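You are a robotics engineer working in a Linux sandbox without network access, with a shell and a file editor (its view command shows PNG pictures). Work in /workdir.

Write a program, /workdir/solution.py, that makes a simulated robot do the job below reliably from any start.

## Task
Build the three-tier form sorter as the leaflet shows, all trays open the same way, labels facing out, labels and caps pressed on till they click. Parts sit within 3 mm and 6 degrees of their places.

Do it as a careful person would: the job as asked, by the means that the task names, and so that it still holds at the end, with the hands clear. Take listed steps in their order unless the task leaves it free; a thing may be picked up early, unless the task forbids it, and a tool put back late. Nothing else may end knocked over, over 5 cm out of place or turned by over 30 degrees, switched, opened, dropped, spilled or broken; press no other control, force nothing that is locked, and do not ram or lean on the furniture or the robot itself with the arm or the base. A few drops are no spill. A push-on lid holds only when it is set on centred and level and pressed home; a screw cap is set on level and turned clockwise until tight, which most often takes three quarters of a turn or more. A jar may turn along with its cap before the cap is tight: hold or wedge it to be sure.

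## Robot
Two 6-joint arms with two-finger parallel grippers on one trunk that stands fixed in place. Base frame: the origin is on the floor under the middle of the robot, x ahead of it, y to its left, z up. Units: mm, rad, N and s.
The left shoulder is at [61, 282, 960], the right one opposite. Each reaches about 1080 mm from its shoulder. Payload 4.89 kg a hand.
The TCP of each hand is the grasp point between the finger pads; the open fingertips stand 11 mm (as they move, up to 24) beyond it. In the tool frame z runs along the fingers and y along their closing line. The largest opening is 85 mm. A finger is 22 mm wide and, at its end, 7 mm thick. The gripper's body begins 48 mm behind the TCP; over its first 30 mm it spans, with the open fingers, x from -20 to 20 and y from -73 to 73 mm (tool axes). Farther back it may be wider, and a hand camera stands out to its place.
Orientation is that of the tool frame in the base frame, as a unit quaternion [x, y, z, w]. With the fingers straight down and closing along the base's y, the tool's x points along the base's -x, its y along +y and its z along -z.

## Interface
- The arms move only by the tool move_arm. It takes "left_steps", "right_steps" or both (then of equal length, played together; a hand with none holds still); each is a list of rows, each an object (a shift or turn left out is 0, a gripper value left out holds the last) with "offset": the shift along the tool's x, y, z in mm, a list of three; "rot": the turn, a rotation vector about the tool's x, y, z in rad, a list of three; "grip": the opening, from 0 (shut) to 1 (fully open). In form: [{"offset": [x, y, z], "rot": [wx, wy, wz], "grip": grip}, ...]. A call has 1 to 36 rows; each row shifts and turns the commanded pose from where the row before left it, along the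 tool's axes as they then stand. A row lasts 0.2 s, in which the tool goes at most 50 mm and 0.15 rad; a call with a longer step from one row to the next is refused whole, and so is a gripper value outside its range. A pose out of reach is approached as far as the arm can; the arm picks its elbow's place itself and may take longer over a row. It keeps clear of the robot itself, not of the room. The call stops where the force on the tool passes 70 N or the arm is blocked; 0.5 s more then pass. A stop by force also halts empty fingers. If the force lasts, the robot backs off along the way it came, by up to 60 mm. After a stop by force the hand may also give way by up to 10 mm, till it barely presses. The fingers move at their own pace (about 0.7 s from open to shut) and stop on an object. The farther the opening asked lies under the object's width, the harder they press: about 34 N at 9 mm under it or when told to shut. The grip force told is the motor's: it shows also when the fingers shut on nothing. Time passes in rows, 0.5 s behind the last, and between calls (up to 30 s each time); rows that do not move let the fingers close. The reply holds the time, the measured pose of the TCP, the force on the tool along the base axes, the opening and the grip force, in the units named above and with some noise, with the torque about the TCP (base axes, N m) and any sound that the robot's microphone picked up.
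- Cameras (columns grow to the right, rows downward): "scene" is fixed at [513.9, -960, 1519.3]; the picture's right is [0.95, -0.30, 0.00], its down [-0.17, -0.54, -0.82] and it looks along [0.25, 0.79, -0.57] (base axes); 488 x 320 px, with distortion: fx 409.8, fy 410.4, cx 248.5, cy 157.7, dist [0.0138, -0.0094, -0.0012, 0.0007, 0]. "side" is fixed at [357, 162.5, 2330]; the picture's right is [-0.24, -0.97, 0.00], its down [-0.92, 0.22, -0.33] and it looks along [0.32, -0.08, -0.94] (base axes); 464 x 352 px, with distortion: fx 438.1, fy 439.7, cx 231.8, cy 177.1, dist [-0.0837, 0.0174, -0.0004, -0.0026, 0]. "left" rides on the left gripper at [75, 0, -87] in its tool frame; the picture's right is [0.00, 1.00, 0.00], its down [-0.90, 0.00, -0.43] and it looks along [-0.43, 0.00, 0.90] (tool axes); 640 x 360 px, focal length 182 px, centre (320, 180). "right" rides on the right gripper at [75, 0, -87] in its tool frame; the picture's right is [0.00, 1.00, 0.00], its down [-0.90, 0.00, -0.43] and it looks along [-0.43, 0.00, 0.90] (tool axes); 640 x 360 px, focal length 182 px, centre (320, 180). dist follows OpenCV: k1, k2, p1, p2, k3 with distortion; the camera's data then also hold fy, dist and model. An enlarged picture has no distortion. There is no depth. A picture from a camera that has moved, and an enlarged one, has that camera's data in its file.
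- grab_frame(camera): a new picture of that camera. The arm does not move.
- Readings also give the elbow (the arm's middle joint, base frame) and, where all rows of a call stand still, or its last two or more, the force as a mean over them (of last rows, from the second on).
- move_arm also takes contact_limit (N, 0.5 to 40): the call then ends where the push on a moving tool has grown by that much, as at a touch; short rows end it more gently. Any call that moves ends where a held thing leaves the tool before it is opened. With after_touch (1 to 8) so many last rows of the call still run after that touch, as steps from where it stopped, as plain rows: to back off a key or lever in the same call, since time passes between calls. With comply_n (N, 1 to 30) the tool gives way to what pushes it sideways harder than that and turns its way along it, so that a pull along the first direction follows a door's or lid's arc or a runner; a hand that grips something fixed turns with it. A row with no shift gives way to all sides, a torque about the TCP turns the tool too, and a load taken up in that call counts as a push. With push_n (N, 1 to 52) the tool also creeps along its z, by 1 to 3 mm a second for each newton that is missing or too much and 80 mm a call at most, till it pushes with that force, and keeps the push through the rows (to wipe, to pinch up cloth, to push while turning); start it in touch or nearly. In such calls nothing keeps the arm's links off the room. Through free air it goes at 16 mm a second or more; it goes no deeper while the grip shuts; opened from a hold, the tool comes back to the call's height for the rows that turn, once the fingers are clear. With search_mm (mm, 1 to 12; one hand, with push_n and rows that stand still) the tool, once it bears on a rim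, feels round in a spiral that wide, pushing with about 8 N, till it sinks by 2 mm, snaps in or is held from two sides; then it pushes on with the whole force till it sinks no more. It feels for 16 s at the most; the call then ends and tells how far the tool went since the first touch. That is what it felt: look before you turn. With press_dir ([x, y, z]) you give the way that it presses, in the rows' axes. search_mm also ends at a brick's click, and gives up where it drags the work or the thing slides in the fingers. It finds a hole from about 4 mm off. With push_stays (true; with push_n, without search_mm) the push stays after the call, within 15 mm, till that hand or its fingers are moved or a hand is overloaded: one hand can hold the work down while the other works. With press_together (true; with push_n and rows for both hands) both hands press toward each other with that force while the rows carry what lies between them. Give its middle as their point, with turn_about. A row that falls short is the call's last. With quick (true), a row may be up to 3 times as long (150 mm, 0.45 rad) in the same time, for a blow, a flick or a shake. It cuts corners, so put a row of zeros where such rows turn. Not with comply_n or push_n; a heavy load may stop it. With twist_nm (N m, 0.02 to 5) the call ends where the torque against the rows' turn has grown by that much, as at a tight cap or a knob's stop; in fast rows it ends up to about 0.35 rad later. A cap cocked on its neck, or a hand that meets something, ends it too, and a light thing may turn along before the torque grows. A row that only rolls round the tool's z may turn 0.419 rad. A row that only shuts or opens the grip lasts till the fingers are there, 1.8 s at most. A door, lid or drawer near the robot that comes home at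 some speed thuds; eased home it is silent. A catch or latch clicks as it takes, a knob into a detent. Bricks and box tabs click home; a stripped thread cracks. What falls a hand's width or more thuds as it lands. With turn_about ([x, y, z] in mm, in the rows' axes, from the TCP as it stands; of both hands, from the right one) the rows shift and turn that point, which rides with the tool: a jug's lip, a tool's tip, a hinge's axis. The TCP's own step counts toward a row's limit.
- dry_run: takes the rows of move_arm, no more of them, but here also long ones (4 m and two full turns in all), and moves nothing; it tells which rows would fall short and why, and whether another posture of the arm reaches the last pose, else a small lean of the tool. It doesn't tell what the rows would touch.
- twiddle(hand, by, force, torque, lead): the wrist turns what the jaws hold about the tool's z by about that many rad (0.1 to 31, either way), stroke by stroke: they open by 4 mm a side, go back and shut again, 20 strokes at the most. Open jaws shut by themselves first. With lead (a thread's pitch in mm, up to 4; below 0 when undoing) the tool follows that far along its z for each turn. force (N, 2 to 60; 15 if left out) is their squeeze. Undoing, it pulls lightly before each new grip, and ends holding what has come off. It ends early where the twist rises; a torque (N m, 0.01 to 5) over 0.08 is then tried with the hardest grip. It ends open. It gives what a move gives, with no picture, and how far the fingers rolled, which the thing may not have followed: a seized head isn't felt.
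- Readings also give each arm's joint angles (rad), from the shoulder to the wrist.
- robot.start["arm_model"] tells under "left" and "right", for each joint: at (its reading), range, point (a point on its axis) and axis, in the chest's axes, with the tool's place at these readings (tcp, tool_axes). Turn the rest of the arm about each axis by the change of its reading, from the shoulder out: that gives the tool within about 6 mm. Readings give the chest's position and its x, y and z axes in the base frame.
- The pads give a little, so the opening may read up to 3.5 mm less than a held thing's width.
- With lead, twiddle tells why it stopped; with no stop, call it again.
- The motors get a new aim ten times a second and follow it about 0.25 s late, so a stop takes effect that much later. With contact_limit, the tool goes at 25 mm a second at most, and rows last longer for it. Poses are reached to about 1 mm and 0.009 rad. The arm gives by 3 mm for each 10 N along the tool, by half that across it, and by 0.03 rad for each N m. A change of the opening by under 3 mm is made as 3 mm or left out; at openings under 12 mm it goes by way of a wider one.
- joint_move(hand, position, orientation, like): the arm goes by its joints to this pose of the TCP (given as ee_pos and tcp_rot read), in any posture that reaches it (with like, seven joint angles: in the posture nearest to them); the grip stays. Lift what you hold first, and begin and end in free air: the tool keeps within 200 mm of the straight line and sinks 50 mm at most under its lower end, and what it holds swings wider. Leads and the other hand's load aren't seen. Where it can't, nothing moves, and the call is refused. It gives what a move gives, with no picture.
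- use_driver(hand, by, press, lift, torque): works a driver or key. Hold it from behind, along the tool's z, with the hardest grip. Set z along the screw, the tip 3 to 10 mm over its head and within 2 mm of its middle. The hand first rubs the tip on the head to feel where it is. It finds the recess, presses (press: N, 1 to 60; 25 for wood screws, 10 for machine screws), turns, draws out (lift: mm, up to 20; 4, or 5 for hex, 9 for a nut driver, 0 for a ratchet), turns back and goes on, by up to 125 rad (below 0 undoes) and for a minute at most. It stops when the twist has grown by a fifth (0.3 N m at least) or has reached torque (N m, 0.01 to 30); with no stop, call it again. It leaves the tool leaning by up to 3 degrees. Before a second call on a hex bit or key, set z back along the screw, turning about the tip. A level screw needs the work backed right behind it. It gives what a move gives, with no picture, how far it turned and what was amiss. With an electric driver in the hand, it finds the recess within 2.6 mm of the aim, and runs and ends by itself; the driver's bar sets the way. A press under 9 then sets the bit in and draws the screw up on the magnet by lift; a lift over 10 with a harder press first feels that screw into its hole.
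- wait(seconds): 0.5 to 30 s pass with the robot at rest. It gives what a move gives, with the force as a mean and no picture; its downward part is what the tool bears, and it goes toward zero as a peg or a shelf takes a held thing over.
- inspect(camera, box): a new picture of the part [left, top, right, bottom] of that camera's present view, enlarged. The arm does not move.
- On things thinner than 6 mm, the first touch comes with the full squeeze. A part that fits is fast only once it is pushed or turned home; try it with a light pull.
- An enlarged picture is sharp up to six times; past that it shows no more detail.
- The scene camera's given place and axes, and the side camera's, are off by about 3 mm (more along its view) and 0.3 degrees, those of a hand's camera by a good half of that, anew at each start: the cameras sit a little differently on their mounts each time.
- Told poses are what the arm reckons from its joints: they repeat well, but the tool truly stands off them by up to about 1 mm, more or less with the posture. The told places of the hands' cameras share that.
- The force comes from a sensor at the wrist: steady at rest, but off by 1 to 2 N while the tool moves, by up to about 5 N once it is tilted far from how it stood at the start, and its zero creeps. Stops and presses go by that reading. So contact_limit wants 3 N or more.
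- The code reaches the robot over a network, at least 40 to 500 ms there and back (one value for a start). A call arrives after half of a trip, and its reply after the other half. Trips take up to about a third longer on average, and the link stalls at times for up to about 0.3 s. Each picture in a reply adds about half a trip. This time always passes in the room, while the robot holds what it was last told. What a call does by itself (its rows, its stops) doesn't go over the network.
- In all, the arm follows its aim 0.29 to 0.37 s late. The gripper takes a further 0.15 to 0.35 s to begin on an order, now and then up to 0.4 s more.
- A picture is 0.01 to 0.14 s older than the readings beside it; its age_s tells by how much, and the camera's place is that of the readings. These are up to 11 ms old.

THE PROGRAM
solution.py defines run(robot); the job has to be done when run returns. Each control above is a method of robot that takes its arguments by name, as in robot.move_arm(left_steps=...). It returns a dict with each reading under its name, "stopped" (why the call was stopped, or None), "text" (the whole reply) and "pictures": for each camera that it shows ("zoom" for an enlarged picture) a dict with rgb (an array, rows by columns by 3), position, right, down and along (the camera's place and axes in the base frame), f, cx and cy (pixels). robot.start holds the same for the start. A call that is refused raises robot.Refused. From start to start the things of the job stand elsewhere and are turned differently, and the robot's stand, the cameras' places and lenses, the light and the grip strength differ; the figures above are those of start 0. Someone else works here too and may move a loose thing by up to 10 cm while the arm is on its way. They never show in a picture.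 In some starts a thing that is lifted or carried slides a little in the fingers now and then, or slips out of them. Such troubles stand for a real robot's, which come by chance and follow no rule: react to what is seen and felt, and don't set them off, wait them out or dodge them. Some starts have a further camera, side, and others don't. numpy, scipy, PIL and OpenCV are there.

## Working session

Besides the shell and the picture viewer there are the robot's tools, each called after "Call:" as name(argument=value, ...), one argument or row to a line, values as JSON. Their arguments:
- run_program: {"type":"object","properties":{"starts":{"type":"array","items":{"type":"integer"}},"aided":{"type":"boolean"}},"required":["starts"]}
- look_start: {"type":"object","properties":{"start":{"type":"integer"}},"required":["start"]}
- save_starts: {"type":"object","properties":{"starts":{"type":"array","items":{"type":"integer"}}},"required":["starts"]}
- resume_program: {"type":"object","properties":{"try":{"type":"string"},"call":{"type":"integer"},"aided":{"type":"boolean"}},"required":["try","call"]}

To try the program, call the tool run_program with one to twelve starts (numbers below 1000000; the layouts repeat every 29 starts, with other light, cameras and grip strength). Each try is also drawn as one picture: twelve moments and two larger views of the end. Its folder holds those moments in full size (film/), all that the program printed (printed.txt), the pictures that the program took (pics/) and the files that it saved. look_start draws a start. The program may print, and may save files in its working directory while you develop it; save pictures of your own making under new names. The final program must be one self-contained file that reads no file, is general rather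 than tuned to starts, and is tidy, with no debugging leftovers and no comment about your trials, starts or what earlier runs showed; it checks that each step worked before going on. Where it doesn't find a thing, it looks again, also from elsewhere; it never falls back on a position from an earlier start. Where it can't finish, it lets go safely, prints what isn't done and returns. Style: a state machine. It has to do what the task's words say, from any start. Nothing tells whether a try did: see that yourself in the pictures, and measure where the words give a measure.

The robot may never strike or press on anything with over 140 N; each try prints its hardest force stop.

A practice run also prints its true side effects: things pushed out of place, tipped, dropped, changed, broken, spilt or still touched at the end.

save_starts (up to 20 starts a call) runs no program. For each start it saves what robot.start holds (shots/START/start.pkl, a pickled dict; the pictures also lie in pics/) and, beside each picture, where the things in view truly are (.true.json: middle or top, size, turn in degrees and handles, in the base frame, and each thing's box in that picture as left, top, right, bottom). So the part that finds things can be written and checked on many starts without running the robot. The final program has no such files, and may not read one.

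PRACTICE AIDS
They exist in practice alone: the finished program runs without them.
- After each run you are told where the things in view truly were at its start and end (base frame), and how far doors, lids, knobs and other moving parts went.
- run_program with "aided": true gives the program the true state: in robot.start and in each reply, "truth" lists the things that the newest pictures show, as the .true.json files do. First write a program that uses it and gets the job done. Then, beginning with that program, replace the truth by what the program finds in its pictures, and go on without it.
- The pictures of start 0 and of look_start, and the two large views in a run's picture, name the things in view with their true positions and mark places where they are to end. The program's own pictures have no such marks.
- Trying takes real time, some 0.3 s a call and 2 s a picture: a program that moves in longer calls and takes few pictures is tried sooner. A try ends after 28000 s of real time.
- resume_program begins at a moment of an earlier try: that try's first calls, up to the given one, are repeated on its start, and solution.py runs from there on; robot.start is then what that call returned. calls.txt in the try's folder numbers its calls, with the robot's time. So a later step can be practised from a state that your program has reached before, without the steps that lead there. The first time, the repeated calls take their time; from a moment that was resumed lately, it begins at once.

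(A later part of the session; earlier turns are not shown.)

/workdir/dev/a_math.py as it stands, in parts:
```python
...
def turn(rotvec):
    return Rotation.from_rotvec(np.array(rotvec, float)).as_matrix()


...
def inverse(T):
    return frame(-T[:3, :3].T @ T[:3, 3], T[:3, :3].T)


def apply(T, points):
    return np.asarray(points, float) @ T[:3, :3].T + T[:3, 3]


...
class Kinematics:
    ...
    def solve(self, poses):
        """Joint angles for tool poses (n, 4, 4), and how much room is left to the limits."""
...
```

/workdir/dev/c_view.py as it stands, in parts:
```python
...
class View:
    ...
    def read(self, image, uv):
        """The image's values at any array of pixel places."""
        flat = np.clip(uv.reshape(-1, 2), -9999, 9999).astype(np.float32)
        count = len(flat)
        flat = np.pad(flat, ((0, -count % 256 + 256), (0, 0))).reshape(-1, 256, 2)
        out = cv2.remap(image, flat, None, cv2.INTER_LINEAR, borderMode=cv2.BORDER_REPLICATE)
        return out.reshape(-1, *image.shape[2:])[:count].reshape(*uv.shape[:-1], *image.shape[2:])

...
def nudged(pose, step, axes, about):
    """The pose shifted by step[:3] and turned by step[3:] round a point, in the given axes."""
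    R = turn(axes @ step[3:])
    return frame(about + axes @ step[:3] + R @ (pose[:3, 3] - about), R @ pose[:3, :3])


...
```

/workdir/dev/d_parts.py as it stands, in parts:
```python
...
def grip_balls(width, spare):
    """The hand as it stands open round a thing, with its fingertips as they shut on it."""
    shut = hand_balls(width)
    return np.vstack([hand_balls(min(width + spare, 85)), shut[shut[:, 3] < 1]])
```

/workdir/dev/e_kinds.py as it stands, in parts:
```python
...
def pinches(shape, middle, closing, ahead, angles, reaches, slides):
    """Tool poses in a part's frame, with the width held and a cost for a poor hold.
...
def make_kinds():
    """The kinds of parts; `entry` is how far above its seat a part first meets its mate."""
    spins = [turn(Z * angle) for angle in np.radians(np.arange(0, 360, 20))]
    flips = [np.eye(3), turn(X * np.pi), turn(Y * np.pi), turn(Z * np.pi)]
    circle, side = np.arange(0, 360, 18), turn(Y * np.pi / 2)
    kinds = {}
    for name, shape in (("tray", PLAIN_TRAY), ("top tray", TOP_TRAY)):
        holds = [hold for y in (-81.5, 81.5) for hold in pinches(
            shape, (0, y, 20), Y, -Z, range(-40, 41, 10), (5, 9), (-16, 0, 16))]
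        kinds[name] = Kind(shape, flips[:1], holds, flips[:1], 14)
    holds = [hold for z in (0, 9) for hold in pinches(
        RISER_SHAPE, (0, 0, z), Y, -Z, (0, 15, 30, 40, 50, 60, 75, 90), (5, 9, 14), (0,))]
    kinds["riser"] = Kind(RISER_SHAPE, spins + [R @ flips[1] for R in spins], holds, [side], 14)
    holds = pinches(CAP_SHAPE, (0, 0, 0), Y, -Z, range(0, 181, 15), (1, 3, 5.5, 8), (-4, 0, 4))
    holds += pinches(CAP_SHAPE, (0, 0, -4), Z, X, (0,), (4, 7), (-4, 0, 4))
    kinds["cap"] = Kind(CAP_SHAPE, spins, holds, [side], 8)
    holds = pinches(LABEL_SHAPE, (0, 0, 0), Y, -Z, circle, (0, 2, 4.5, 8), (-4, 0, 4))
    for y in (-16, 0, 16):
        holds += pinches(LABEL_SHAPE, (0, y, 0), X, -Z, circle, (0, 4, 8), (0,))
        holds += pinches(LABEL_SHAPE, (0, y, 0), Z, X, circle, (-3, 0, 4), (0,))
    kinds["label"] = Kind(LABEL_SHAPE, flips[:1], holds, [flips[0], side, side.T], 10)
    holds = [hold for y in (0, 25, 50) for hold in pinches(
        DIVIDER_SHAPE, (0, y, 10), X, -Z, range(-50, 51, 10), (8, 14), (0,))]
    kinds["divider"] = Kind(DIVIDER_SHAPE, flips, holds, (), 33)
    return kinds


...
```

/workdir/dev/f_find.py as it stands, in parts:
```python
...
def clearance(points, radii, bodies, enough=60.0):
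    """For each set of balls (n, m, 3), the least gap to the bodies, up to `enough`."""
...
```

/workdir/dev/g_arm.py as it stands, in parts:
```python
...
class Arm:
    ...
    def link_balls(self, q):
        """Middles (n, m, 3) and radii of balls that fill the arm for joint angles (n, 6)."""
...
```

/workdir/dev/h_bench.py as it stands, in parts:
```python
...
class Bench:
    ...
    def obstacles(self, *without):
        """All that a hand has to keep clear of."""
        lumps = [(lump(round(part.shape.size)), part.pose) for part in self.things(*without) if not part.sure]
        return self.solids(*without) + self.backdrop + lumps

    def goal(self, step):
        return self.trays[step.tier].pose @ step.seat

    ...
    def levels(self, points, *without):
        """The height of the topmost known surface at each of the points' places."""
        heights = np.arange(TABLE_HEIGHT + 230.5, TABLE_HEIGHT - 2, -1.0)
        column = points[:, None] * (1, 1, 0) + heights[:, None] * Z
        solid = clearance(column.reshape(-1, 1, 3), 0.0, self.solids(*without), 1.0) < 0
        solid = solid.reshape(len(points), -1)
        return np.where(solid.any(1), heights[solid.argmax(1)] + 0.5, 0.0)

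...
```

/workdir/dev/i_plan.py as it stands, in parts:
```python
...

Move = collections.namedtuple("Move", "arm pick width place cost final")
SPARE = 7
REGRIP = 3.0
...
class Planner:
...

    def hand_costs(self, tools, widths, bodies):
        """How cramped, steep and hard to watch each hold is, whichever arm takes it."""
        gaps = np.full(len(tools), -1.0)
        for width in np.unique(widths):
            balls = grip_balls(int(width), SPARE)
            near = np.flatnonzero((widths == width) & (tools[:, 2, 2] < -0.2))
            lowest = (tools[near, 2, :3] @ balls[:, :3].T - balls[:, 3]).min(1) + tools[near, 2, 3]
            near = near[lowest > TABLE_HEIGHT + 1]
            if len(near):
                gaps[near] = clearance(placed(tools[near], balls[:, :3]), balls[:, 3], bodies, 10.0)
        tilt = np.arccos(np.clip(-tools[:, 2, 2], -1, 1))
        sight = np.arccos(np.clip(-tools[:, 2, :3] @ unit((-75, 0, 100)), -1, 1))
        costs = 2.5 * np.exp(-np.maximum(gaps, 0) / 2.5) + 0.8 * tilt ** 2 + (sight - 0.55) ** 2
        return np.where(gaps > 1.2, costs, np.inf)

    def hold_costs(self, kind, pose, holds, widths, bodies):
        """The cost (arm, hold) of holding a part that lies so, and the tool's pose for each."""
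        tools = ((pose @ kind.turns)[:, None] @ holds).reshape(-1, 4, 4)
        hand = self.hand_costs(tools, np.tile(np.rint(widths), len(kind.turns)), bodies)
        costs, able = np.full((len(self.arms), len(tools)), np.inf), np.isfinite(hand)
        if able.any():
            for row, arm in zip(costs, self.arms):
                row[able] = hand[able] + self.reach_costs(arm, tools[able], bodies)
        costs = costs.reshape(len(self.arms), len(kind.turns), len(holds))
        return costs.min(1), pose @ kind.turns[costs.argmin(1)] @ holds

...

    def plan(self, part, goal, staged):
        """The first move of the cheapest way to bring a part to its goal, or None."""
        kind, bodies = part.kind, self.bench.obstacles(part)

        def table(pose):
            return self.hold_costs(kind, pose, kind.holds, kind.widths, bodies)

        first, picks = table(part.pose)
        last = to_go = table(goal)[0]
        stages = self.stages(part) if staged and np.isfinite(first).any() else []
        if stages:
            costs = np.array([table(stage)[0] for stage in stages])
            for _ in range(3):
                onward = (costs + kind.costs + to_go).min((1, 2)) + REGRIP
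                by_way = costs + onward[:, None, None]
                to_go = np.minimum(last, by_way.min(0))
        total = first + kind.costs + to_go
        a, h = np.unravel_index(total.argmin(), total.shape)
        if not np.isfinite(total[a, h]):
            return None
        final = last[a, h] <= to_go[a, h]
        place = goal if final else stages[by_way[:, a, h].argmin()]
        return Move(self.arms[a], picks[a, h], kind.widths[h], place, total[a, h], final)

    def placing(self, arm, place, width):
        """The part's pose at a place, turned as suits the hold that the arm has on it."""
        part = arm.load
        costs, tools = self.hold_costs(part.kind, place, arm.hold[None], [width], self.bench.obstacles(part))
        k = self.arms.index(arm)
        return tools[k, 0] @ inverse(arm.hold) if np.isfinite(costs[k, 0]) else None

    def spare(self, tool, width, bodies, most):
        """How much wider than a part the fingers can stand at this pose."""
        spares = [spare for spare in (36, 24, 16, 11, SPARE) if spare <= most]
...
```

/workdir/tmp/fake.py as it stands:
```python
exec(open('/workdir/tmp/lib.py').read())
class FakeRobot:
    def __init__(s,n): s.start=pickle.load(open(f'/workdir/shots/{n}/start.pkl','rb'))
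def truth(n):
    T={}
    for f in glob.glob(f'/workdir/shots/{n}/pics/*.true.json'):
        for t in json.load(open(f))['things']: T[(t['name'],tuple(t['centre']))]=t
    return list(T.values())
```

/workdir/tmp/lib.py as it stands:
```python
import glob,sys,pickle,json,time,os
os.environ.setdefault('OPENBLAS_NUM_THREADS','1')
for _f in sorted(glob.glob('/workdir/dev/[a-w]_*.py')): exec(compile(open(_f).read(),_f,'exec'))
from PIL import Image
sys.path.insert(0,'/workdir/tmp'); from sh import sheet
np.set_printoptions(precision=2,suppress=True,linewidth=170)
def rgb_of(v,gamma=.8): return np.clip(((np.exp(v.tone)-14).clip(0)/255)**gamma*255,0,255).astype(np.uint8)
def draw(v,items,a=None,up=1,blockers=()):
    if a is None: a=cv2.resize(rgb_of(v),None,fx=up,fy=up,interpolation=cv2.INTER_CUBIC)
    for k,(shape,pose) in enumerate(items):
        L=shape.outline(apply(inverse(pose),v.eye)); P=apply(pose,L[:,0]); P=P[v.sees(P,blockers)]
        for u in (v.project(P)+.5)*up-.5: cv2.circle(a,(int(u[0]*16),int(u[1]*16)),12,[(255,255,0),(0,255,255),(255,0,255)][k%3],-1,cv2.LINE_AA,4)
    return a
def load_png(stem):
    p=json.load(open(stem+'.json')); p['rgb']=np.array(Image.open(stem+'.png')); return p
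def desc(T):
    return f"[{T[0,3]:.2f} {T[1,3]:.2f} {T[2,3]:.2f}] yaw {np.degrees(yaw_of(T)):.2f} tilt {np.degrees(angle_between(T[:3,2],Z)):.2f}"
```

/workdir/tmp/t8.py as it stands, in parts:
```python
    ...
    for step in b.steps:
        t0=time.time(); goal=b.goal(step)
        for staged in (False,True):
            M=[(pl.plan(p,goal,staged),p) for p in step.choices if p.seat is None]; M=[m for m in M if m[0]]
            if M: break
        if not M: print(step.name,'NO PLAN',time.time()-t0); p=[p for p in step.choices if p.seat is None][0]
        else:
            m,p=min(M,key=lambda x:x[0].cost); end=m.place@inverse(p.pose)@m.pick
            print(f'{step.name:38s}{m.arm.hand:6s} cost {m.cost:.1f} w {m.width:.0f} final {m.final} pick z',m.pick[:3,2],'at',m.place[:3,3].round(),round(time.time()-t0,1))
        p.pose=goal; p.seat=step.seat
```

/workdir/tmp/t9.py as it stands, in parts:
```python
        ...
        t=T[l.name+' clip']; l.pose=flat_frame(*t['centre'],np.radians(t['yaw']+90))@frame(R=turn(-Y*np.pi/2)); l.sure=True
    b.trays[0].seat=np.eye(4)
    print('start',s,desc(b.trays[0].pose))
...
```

```bash
cd /workdir && python3 - <<'E'
s=open('dev/e_kinds.py').read()
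s=s.replace("""    circle, side = np.arange(0, 360, 18), turn(Y * np.pi / 2)
""","""    circle, side = np.arange(0, 360, 11.25), turn(Y * np.pi / 2)
""")
s=s.replace("""    holds = pinches(CAP_SHAPE, (0, 0, 0), Y, -Z, range(0, 181, 15), (1, 3, 5.5, 8), (-4, 0, 4))
""","""    holds = pinches(CAP_SHAPE, (0, 0, -1), Y, -Z, circle[:17], (1.5, 4, 6.5), (-7, -3, 0, 3, 7))
""")
s=s.replace("""    holds = pinches(LABEL_SHAPE, (0, 0, 0), Y, -Z, circle, (0, 2, 4.5, 8), (-4, 0, 4))
    for y in (-16, 0, 16):
        holds += pinches(LABEL_SHAPE, (0, y, 0), X, -Z, circle, (0, 4, 8), (0,))
        holds += pinches(LABEL_SHAPE, (0, y, 0), Z, X, circle, (-3, 0, 4), (0,))
""","""    holds = pinches(LABEL_SHAPE, (0, 0, 0), Y, -Z, circle, (1.3, 3.3, 7), (-8, -4, 0, 4, 8))
    for y in (-14, 0, 14):
        holds += pinches(LABEL_SHAPE, (0, y, 0), X, -Z, circle, (1, 6), (0,))
        holds += pinches(LABEL_SHAPE, (0, y, 0), Z, X, circle, (-1, 3), (-8, 0, 8))
""")
open('dev/e_kinds.py','w').write(s)
s=open('dev/i_plan.py').read()
s=s.replace('''Move = collections.namedtuple("Move", "arm pick width place cost final")''','''Move = collections.namedtuple("Move", "arm pick hold width spare place cost final")''')
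a=s.index("    def plan(self"); b=s.index("    def placing(")
s=s[:a]+'''    def plan(self, part, goal, staged):
        """The first move of the cheapest way to bring a part to its goal, or None.

        If staged, the part may be laid down on the way, and the shutting fingers may turn it.
        """
        kind, bodies = part.kind, self.bench.obstacles(part)

        def table(pose, spare=SPARE):
            return self.hold_costs(kind, pose, kind.holds, kind.widths, bodies, spare)

        last = to_go = table(goal)[0]
        stages = self.stages(part) if staged else []
        if stages:
            costs = np.array([table(stage)[0] for stage in stages])
            for _ in range(3):
                onward = (costs + kind.costs + to_go).min((1, 2)) + REGRIP
                by_way = costs + onward[:, None, None]
                to_go = np.minimum(last, by_way.min(0))
        moves = []
        for skew in (0, -0.25, 0.25, -0.5, 0.5) if stages and part.shape.size < 40 else (0,):
            pose, spare = nudged(part.pose, np.append(np.zeros(5), skew), np.eye(3), part.pose[:3, 3]), SPARE + round(40 * abs(skew))
            first, picks = table(pose, spare)
            total = first + kind.costs + to_go + 12 * abs(skew)
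            total[:, kind.widths * abs(skew) > 15] = np.inf
            a, h = np.unravel_index(total.argmin(), total.shape)
            if np.isfinite(total[a, h]):
                final = last[a, h] <= to_go[a, h]
                place = goal if final else stages[by_way[:, a, h].argmin()]
                moves.append(Move(self.arms[a], picks[a, h], inverse(pose) @ picks[a, h], kind.widths[h],
                                  spare, place, total[a, h], final))
        return min(moves, key=lambda move: move.cost, default=None)

'''+s[b:]
s=s.replace("def hand_costs(self, tools, widths, bodies):","def hand_costs(self, tools, widths, bodies, spare):").replace("grip_balls(int(width), SPARE)","grip_balls(int(width), spare)")
s=s.replace("def hold_costs(self, kind, pose, holds, widths, bodies):","def hold_costs(self, kind, pose, holds, widths, bodies, spare=SPARE):").replace("len(kind.turns)), bodies)\n        costs, able","len(kind.turns)), bodies, spare)\n        costs, able")
open('dev/i_plan.py','w').write(s)
s=open('tmp/t8.py').read()
s=s.replace("    b.trays[0].seat=np.eye(4)","""    for l in b.labels: l.pose[2,3]=b.levels(apply(l.pose,l.shape.points),*b.labels).max()+6
    b.trays[0].seat=np.eye(4); print({p.name:len(p.kind.holds) for p in b.parts})""")
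s=s.replace("        t0=time.time(); goal=b.goal(step)\n","""        t0=time.time(); goal=b.goal(step)
        if 'label' in step.name:
            p=step.choices[0]
            for k in range(4):
                m=pl.plan(p,goal,False)
                if m is None or m.cost>6: m=pl.plan(p,goal,True)
                if m is None: print(step.name,'NO PLAN',p.pose[:3,3]); break
                end=m.place@m.hold
                print(f'{step.name:12s}{m.arm.hand:6s} cost {m.cost:.1f} w {m.width:.0f} sp {m.spare} final {m.final} from',p.pose[:3,3].round(),'z',m.pick[:3,2],'to',m.place[:3,3].round(),end[:3,2],round(time.time()-t0,1))
                p.pose=m.place
                if m.final: break
            p.pose=goal; p.seat=step.seat; continue
        for p in step.choices:
            if p.seat is None: p.pose=goal; p.seat=step.seat; break
        continue
""")
open('tmp/t9.py','w').write(s)
E
python3 tmp/t9.py 29 31 38 40
```

```text
{'blue tray': 176, 'green tray': 176, 'red tray': 176, 'blue label': 2336, 'green label': 2336, 'red label': 2336, 'riser': 94, 'cap': 510, 'divider': 120}
start 29 [830.93 50.35 739.40] yaw -6.63 tilt 0.00
blue label  left   cost 15.8 w 58 sp 17 final False from [1090.  369.  746.] z [ 0.49 -0.26 -0.83] to [638. 160. 746.] [ 0.5   0.25 -0.83] 2.9
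blue label  left   cost 5.4 w 58 sp 7 final True from [638. 160. 746.] z [ 0.74  0.37 -0.56] to [716.  64. 765.] [-0.55  0.06 -0.83] 2.9
green label NO PLAN [927. 521. 754.]
red label NO PLAN [856. 513. 754.]
{'blue tray': 176, 'green tray': 176, 'red tray': 176, 'blue label': 2336, 'green label': 2336, 'red label': 2336, 'riser': 94, 'cap': 510, 'divider': 120}
start 31 [774.32 -13.08 739.43] yaw 0.55 tilt 0.00
blue label  left   cost 15.5 w 20 sp 17 final False from [1084.  218.  746.] z [ 0.67  0.23 -0.71] to [ 620. -128.  746.] [ 0.33 -0.63 -0.71] 5.3
blue label  left   cost 5.1 w 58 sp 7 final True from [ 620. -128.  746.] z [ 0.74  0.39 -0.56] to [659. -14. 765.] [-0.56 -0.01 -0.83] 5.4
green label left   cost 10.3 w 20 sp 7 final False from [916. 443. 754.] z [ 0.32  0.21 -0.92] to [709. 294. 754.] [-0.18  0.34 -0.92] 4.5
green label left   cost 4.4 w 58 sp 7 final True from [709. 294. 754.] z [ 0.74  0.39 -0.56] to [659. -14. 841.] [-0.56 -0.01 -0.83] 4.6
red label   left   cost 10.4 w 58 sp 7 final False from [769. 433. 754.] z [ 0.24  0.3  -0.92] to [709. 294. 754.] [-0.34 -0.18 -0.92] 5.7
red label   left   cost 4.6 w 58 sp 7 final True from [709. 294. 754.] z [ 0.82  0.43 -0.38] to [659. -14. 917.] [-0.38 -0.   -0.92] 5.9
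{'blue tray': 176, 'green tray': 176, 'red tray': 176, 'blue label': 2336, 'green label': 2336, 'red label': 2336, 'riser': 94, 'cap': 510, 'divider': 120}
start 38 [829.55 -101.16 739.34] yaw 4.22 tilt 0.00
blue label NO PLAN [1058.  214.  746.]
green label left   cost 11.1 w 20 sp 7 final False from [766. 360. 754.] z [ 0.15  0.12 -0.98] to [718. 183. 754.] [-0.01 -0.19 -0.98] 4.5
green label right  cost 6.2 w 58 sp 7 final True from [718. 183. 754.] z [ 0.92 -0.07 -0.38] to [ 714. -110.  841.] [-0.38 -0.03 -0.92] 9.0
red label NO PLAN [686. 383. 746.]
{'blue tray': 176, 'green tray': 176, 'red tray': 176, 'blue label': 2336, 'green label': 2336, 'red label': 2336, 'riser': 94, 'cap': 510, 'divider': 120}
start 40 [807.76 131.26 739.52] yaw 3.46 tilt 0.00
blue label  left   cost 9.6 w 20 sp 7 final False from [869. 570. 754.] z [ 0.17  0.09 -0.98] to [619.  66. 746.] [ 0.09  0.17 -0.98] 3.4
blue label  left   cost 4.5 w 58 sp 7 final True from [619.  66. 746.] z [ 0.63 -0.32 -0.71] to [692. 124. 766.] [-0.71 -0.04 -0.71] 3.5
green label left   cost 9.5 w 20 sp 7 final False from [808. 599. 754.] z [ 0.01  0.19 -0.98] to [610. 216. 746.] [ 0.01 -0.19 -0.98] 3.8
green label left   cost 4.8 w 58 sp 7 final True from [610. 216. 746.] z [ 0.71  0.04 -0.71] to [692. 124. 842.] [-0.71 -0.04 -0.71] 3.9
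red label   left   cost 9.5 w 20 sp 7 final False from [755. 568. 754.] z [-0. -0. -1.] to [610. 216. 746.] [-0.  0. -1.] 4.2
red label   left   cost 4.8 w 58 sp 7 final True from [610. 216. 746.] z [ 0.69  0.46 -0.56] to [692. 124. 918.] [-0.55 -0.03 -0.83] 4.3
```

```bash
cd /workdir && cat >> tmp/fake.py <<'E'
def why(pl,p,pose=None):
    b=pl.bench; k=p.kind; B=b.obstacles(p); pose=p.pose if pose is None else pose
    tools=((pose@k.turns)[:,None]@k.holds).reshape(-1,4,4); W=np.tile(np.rint(k.widths),len(k.turns))
    h=pl.hand_costs(tools,W,B,SPARE); h0=pl.hand_costs(tools,W,b.ground[:1],SPARE); print('   hand ok',np.isfinite(h).sum(),'table only',np.isfinite(h0).sum(),'in table frame',(inverse(b.table)@pose)[:3,3].round())
    for a in pl.arms:
        q,room=a.kinematics.solve(tools); ok=np.isfinite(h0)&(room>.04)
        print('   ',a.hand,'reach',ok.sum(),'and hand',(ok&np.isfinite(h)).sum())
        for j,(sh,P) in enumerate(B):
            if ok.any():
                n1=(clearance(*a.link_balls(q[ok]),[(sh,P)],30.)<=0).sum(); n2=(~np.isfinite(pl.hand_costs(tools[ok],W[ok],[(sh,P)],SPARE))).sum()
                if n1 or n2: print('      body',j,apply(P,sh.middle).round(),round(sh.size),'links',n1,'hand',n2)
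E
sed -i "s/print(step.name,'NO PLAN',p.pose\[:3,3\]); break/print(step.name,'NO PLAN',p.pose[:3,3],len(pl.stages(p))); why(pl,p); break/" tmp/t9.py; python3 tmp/t9.py 29 38 | grep -v "^{"
```

```text
start 29 [830.93 50.35 739.40] yaw -6.63 tilt 0.00
blue label  left   cost 15.8 w 58 sp 17 final False from [1090.  369.  746.] z [ 0.49 -0.26 -0.83] to [638. 160. 746.] [ 0.5   0.25 -0.83] 3.8
blue label  left   cost 5.4 w 58 sp 7 final True from [638. 160. 746.] z [ 0.74  0.37 -0.56] to [716.  64. 765.] [-0.55  0.06 -0.83] 3.9
green label NO PLAN [927. 521. 754.] 108
   hand ok 288 table only 616 in table frame [ 316. -123.   14.]
    left reach 445 and hand 219
      body 1 [823. 349. 752.] 217 links 9 hand 135
      body 17 [896. 435. 767.] 17 links 12 hand 8
      body 21 [ 621.  711. 1140.] 1422 links 327 hand 93
    right reach 0 and hand 0
red label NO PLAN [856. 513. 754.] 108
   hand ok 230 table only 616 in table frame [ 246. -135.   14.]
    left reach 438 and hand 186
      body 1 [823. 349. 752.] 217 links 2 hand 162
      body 16 [850. 437. 767.] 17 links 5 hand 34
      body 17 [896. 435. 767.] 17 links 17 hand 6
      body 21 [ 621.  711. 1140.] 1422 links 244 hand 119
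    right reach 0 and hand 0
start 38 [829.55 -101.16 739.34] yaw 4.22 tilt 0.00
blue label NO PLAN [1058.  214.  746.] 108
   hand ok 143 table only 266 in table frame [ 457. -270.    6.]
    left reach 5 and hand 2
      body 4 [817. 142. 766.] 155 links 0 hand 3
      body 10 [805. 293. 784.] 35 links 2 hand 0
    right reach 0 and hand 0
green label left   cost 11.1 w 20 sp 7 final False from [766. 360. 754.] z [ 0.15  0.12 -0.98] to [718. 183. 754.] [-0.01 -0.19 -0.98] 4.1
green label right  cost 6.2 w 58 sp 7 final True from [718. 183. 754.] z [ 0.92 -0.07 -0.38] to [ 714. -110.  841.] [-0.38 -0.03 -0.92] 8.4
red label NO PLAN [686. 383. 746.] 108
   hand ok 95 table only 266 in table frame [  74. -128.    6.]
    left reach 266 and hand 95
      body 1 [822. 201. 752.] 217 links 2 hand 146
      body 21 [ 625.  566. 1140.] 1422 links 197 hand 47
    right reach 15 and hand 5
      body 1 [822. 201. 752.] 217 links 0 hand 10
```

```bash
cd /workdir && cat >> tmp/fake.py <<'E'
def why2(pl,p,goal):
    b=pl.bench; k=p.kind; B=b.obstacles(p)
    c,t=pl.hold_costs(k,p.pose,k.holds,k.widths,B); ok=np.isfinite(c); print('   first',ok.sum(1))
    C=np.array([pl.hold_costs(k,s,k.holds,k.widths,B)[0] for s in pl.stages(p)]); L=pl.hold_costs(k,goal,k.holds,k.widths,B)[0]
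    print('   last',np.isfinite(L).sum(1),'stage&first',np.isfinite(C+c).any((1,2)).reshape(3,-1,12).sum(2).tolist(),'stage&last',np.isfinite(C+L).any((1,2)).reshape(3,-1,12).sum(2).tolist())
E
sed -i "s/why(pl,p); break/why2(pl,p,goal); break/" tmp/t9.py; python3 tmp/t9.py 29 38 | grep -A2 "NO PLAN"
```

```text
green label NO PLAN [927. 521. 754.] 108
   first [54  0]
   last [369 322] stage&first [[0, 0, 12], [0, 0, 12], [0, 0, 3]] stage&last [[12, 10, 0], [12, 9, 0], [12, 6, 0]]
red label NO PLAN [856. 513. 754.] 108
   first [88  0]
   last [351 288] stage&first [[0, 0, 12], [0, 0, 12], [0, 0, 8]] stage&last [[12, 9, 0], [12, 8, 0], [12, 10, 0]]
--
blue label NO PLAN [1058.  214.  746.] 108
   first [2 0]
   last [270 337] stage&first [[0, 0, 11], [0, 0, 11], [0, 0, 8]] stage&last [[12, 12, 0], [12, 12, 0], [12, 12, 0]]
--
red label NO PLAN [686. 383. 746.] 108
   first [27  5]
   last [258 365] stage&first [[0, 0, 7], [0, 0, 12], [0, 0, 12]] stage&last [[12, 4, 0], [12, 9, 0], [12, 10, 0]]
```

```bash
cd /workdir && sed -i 's/circle, (1.3, 3.3, 7), (-8, -4, 0, 4, 8))/circle, (-2.2, 0.5, 3.2, 7), (-8, -3, 0, 3, 8))/' dev/e_kinds.py && python3 tmp/t9.py 29 38 34 44| grep -v "^{" | cut -c1-170
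```

```text
start 29 [830.93 50.35 739.40] yaw -6.63 tilt 0.00
blue label  left   cost 15.2 w 58 sp 17 final False from [1090.  369.  746.] z [ 0.49 -0.26 -0.83] to [638. 160. 746.] [ 0.5   0.25 -0.83] 3.2
blue label  left   cost 5.2 w 58 sp 7 final True from [638. 160. 746.] z [ 0.74  0.37 -0.56] to [716.  64. 765.] [-0.55  0.06 -0.83] 3.3
green label left   cost 14.5 w 58 sp 7 final False from [927. 521. 754.] z [-0.02  0.19 -0.98] to [638. 160. 746.] [ 0.11  0.16 -0.98] 4.2
green label left   cost 9.6 w 58 sp 7 final False from [638. 160. 746.] z [-0.3  -0.46 -0.83] to [638. 160. 750.] [ 0.74  0.37 -0.56] 8.3
green label left   cost 1.3 w 12 sp 7 final True from [638. 160. 750.] z [ 0.  0. -1.] to [716.  64. 841.] [-0. -0. -1.] 8.4
red label   left   cost 9.4 w 58 sp 7 final False from [856. 513. 754.] z [ 0.35  0.15 -0.92] to [638. 160. 750.] [ 0.82  0.42 -0.38] 4.9
red label   left   cost 1.3 w 12 sp 7 final True from [638. 160. 750.] z [ 0.  0. -1.] to [716.  64. 917.] [-0. -0. -1.] 5.1
start 38 [829.55 -101.16 739.34] yaw 4.22 tilt 0.00
blue label  left   cost 12.7 w 58 sp 17 final False from [1058.  214.  746.] z [ 0.55  0.06 -0.83] to [634.  14. 750.] [ 0.75  0.36 -0.56] 3.5
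blue label  right  cost 1.3 w 12 sp 7 final True from [634.  14. 750.] z [ 0.  0. -1.] to [ 714. -110.  765.] [-0. -0. -1.] 3.6
green label left   cost 9.0 w 58 sp 7 final False from [766. 360. 754.] z [-0.24  0.3  -0.92] to [718. 183. 758.] [ 0.83  0.4  -0.38] 5.2
green label left   cost 1.7 w 12 sp 7 final True from [718. 183. 758.] z [ 0.  0. -1.] to [ 714. -110.  841.] [-0. -0. -1.] 5.3
red label   left   cost 9.7 w 58 sp 7 final False from [686. 383. 746.] z [-0.34  0.44 -0.83] to [634.  14. 750.] [ 0.75  0.36 -0.56] 4.7
red label   right  cost 1.4 w 12 sp 7 final True from [634.  14. 750.] z [ 0.  0. -1.] to [ 714. -110.  917.] [-0. -0. -1.] 4.9
start 34 [787.44 52.12 739.33] yaw 6.55 tilt 0.00
blue label  left   cost 9.1 w 58 sp 7 final False from [844. 493. 754.] z [-0.02  0.19 -0.98] to [611. 154. 746.] [ 0.16  0.11 -0.98] 3.6
blue label  left   cost 4.2 w 58 sp 7 final True from [611. 154. 746.] z [ 0.68  0.48 -0.56] to [673.  39. 765.] [-0.55 -0.06 -0.83] 3.7
green label left   cost 9.0 w 20 sp 7 final False from [623. 514. 754.] z [-0.08  0.18 -0.98] to [670. 310. 754.] [ 0.11 -0.16 -0.98] 5.2
green label left   cost 4.0 w 58 sp 7 final True from [670. 310. 754.] z [ 0.68  0.48 -0.56] to [673.  39. 841.] [-0.55 -0.06 -0.83] 5.3
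red label   left   cost 7.6 w 58 sp 17 final True from [707. 509. 754.] z [-0.78  0.29 -0.56] to [673.  39. 917.] [-0.55 -0.06 -0.83] 6.8
start 44 [861.97 34.22 739.53] yaw 179.64 tilt 0.00
blue label  left   cost 9.3 w 20 sp 7 final False from [1004.  297.  746.] z [ 0.19 -0.06 -0.98] to [622. 112. 746.] [-0.16 -0.11 -0.98] 3.0
blue label  left   cost 4.0 w 58 sp 7 final True from [622. 112. 746.] z [-0.45  0.7  -0.56] to [977.  34. 766.] [ 0.56 -0.   -0.83] 3.0
green label left   cost 8.5 w 58 sp 7 final False from [669. 466. 754.] z [-0.05  0.19 -0.98] to [684. 315. 754.] [-0.16 -0.11 -0.98] 4.3
green label left   cost 3.8 w 58 sp 7 final True from [684. 315. 754.] z [ 0.7   0.45 -0.56] to [977.  34. 842.] [ 0.56 -0.   -0.83] 4.5
red label   left   cost 9.1 w 58 sp 7 final False from [850. 485. 754.] z [ 0.12  0.16 -0.98] to [684. 315. 754.] [-0.16 -0.11 -0.98] 5.5
red label   left   cost 3.8 w 58 sp 7 final True from [684. 315. 754.] z [ 0.7   0.45 -0.56] to [977.  34. 918.] [ 0.56 -0.   -0.83] 5.7
```

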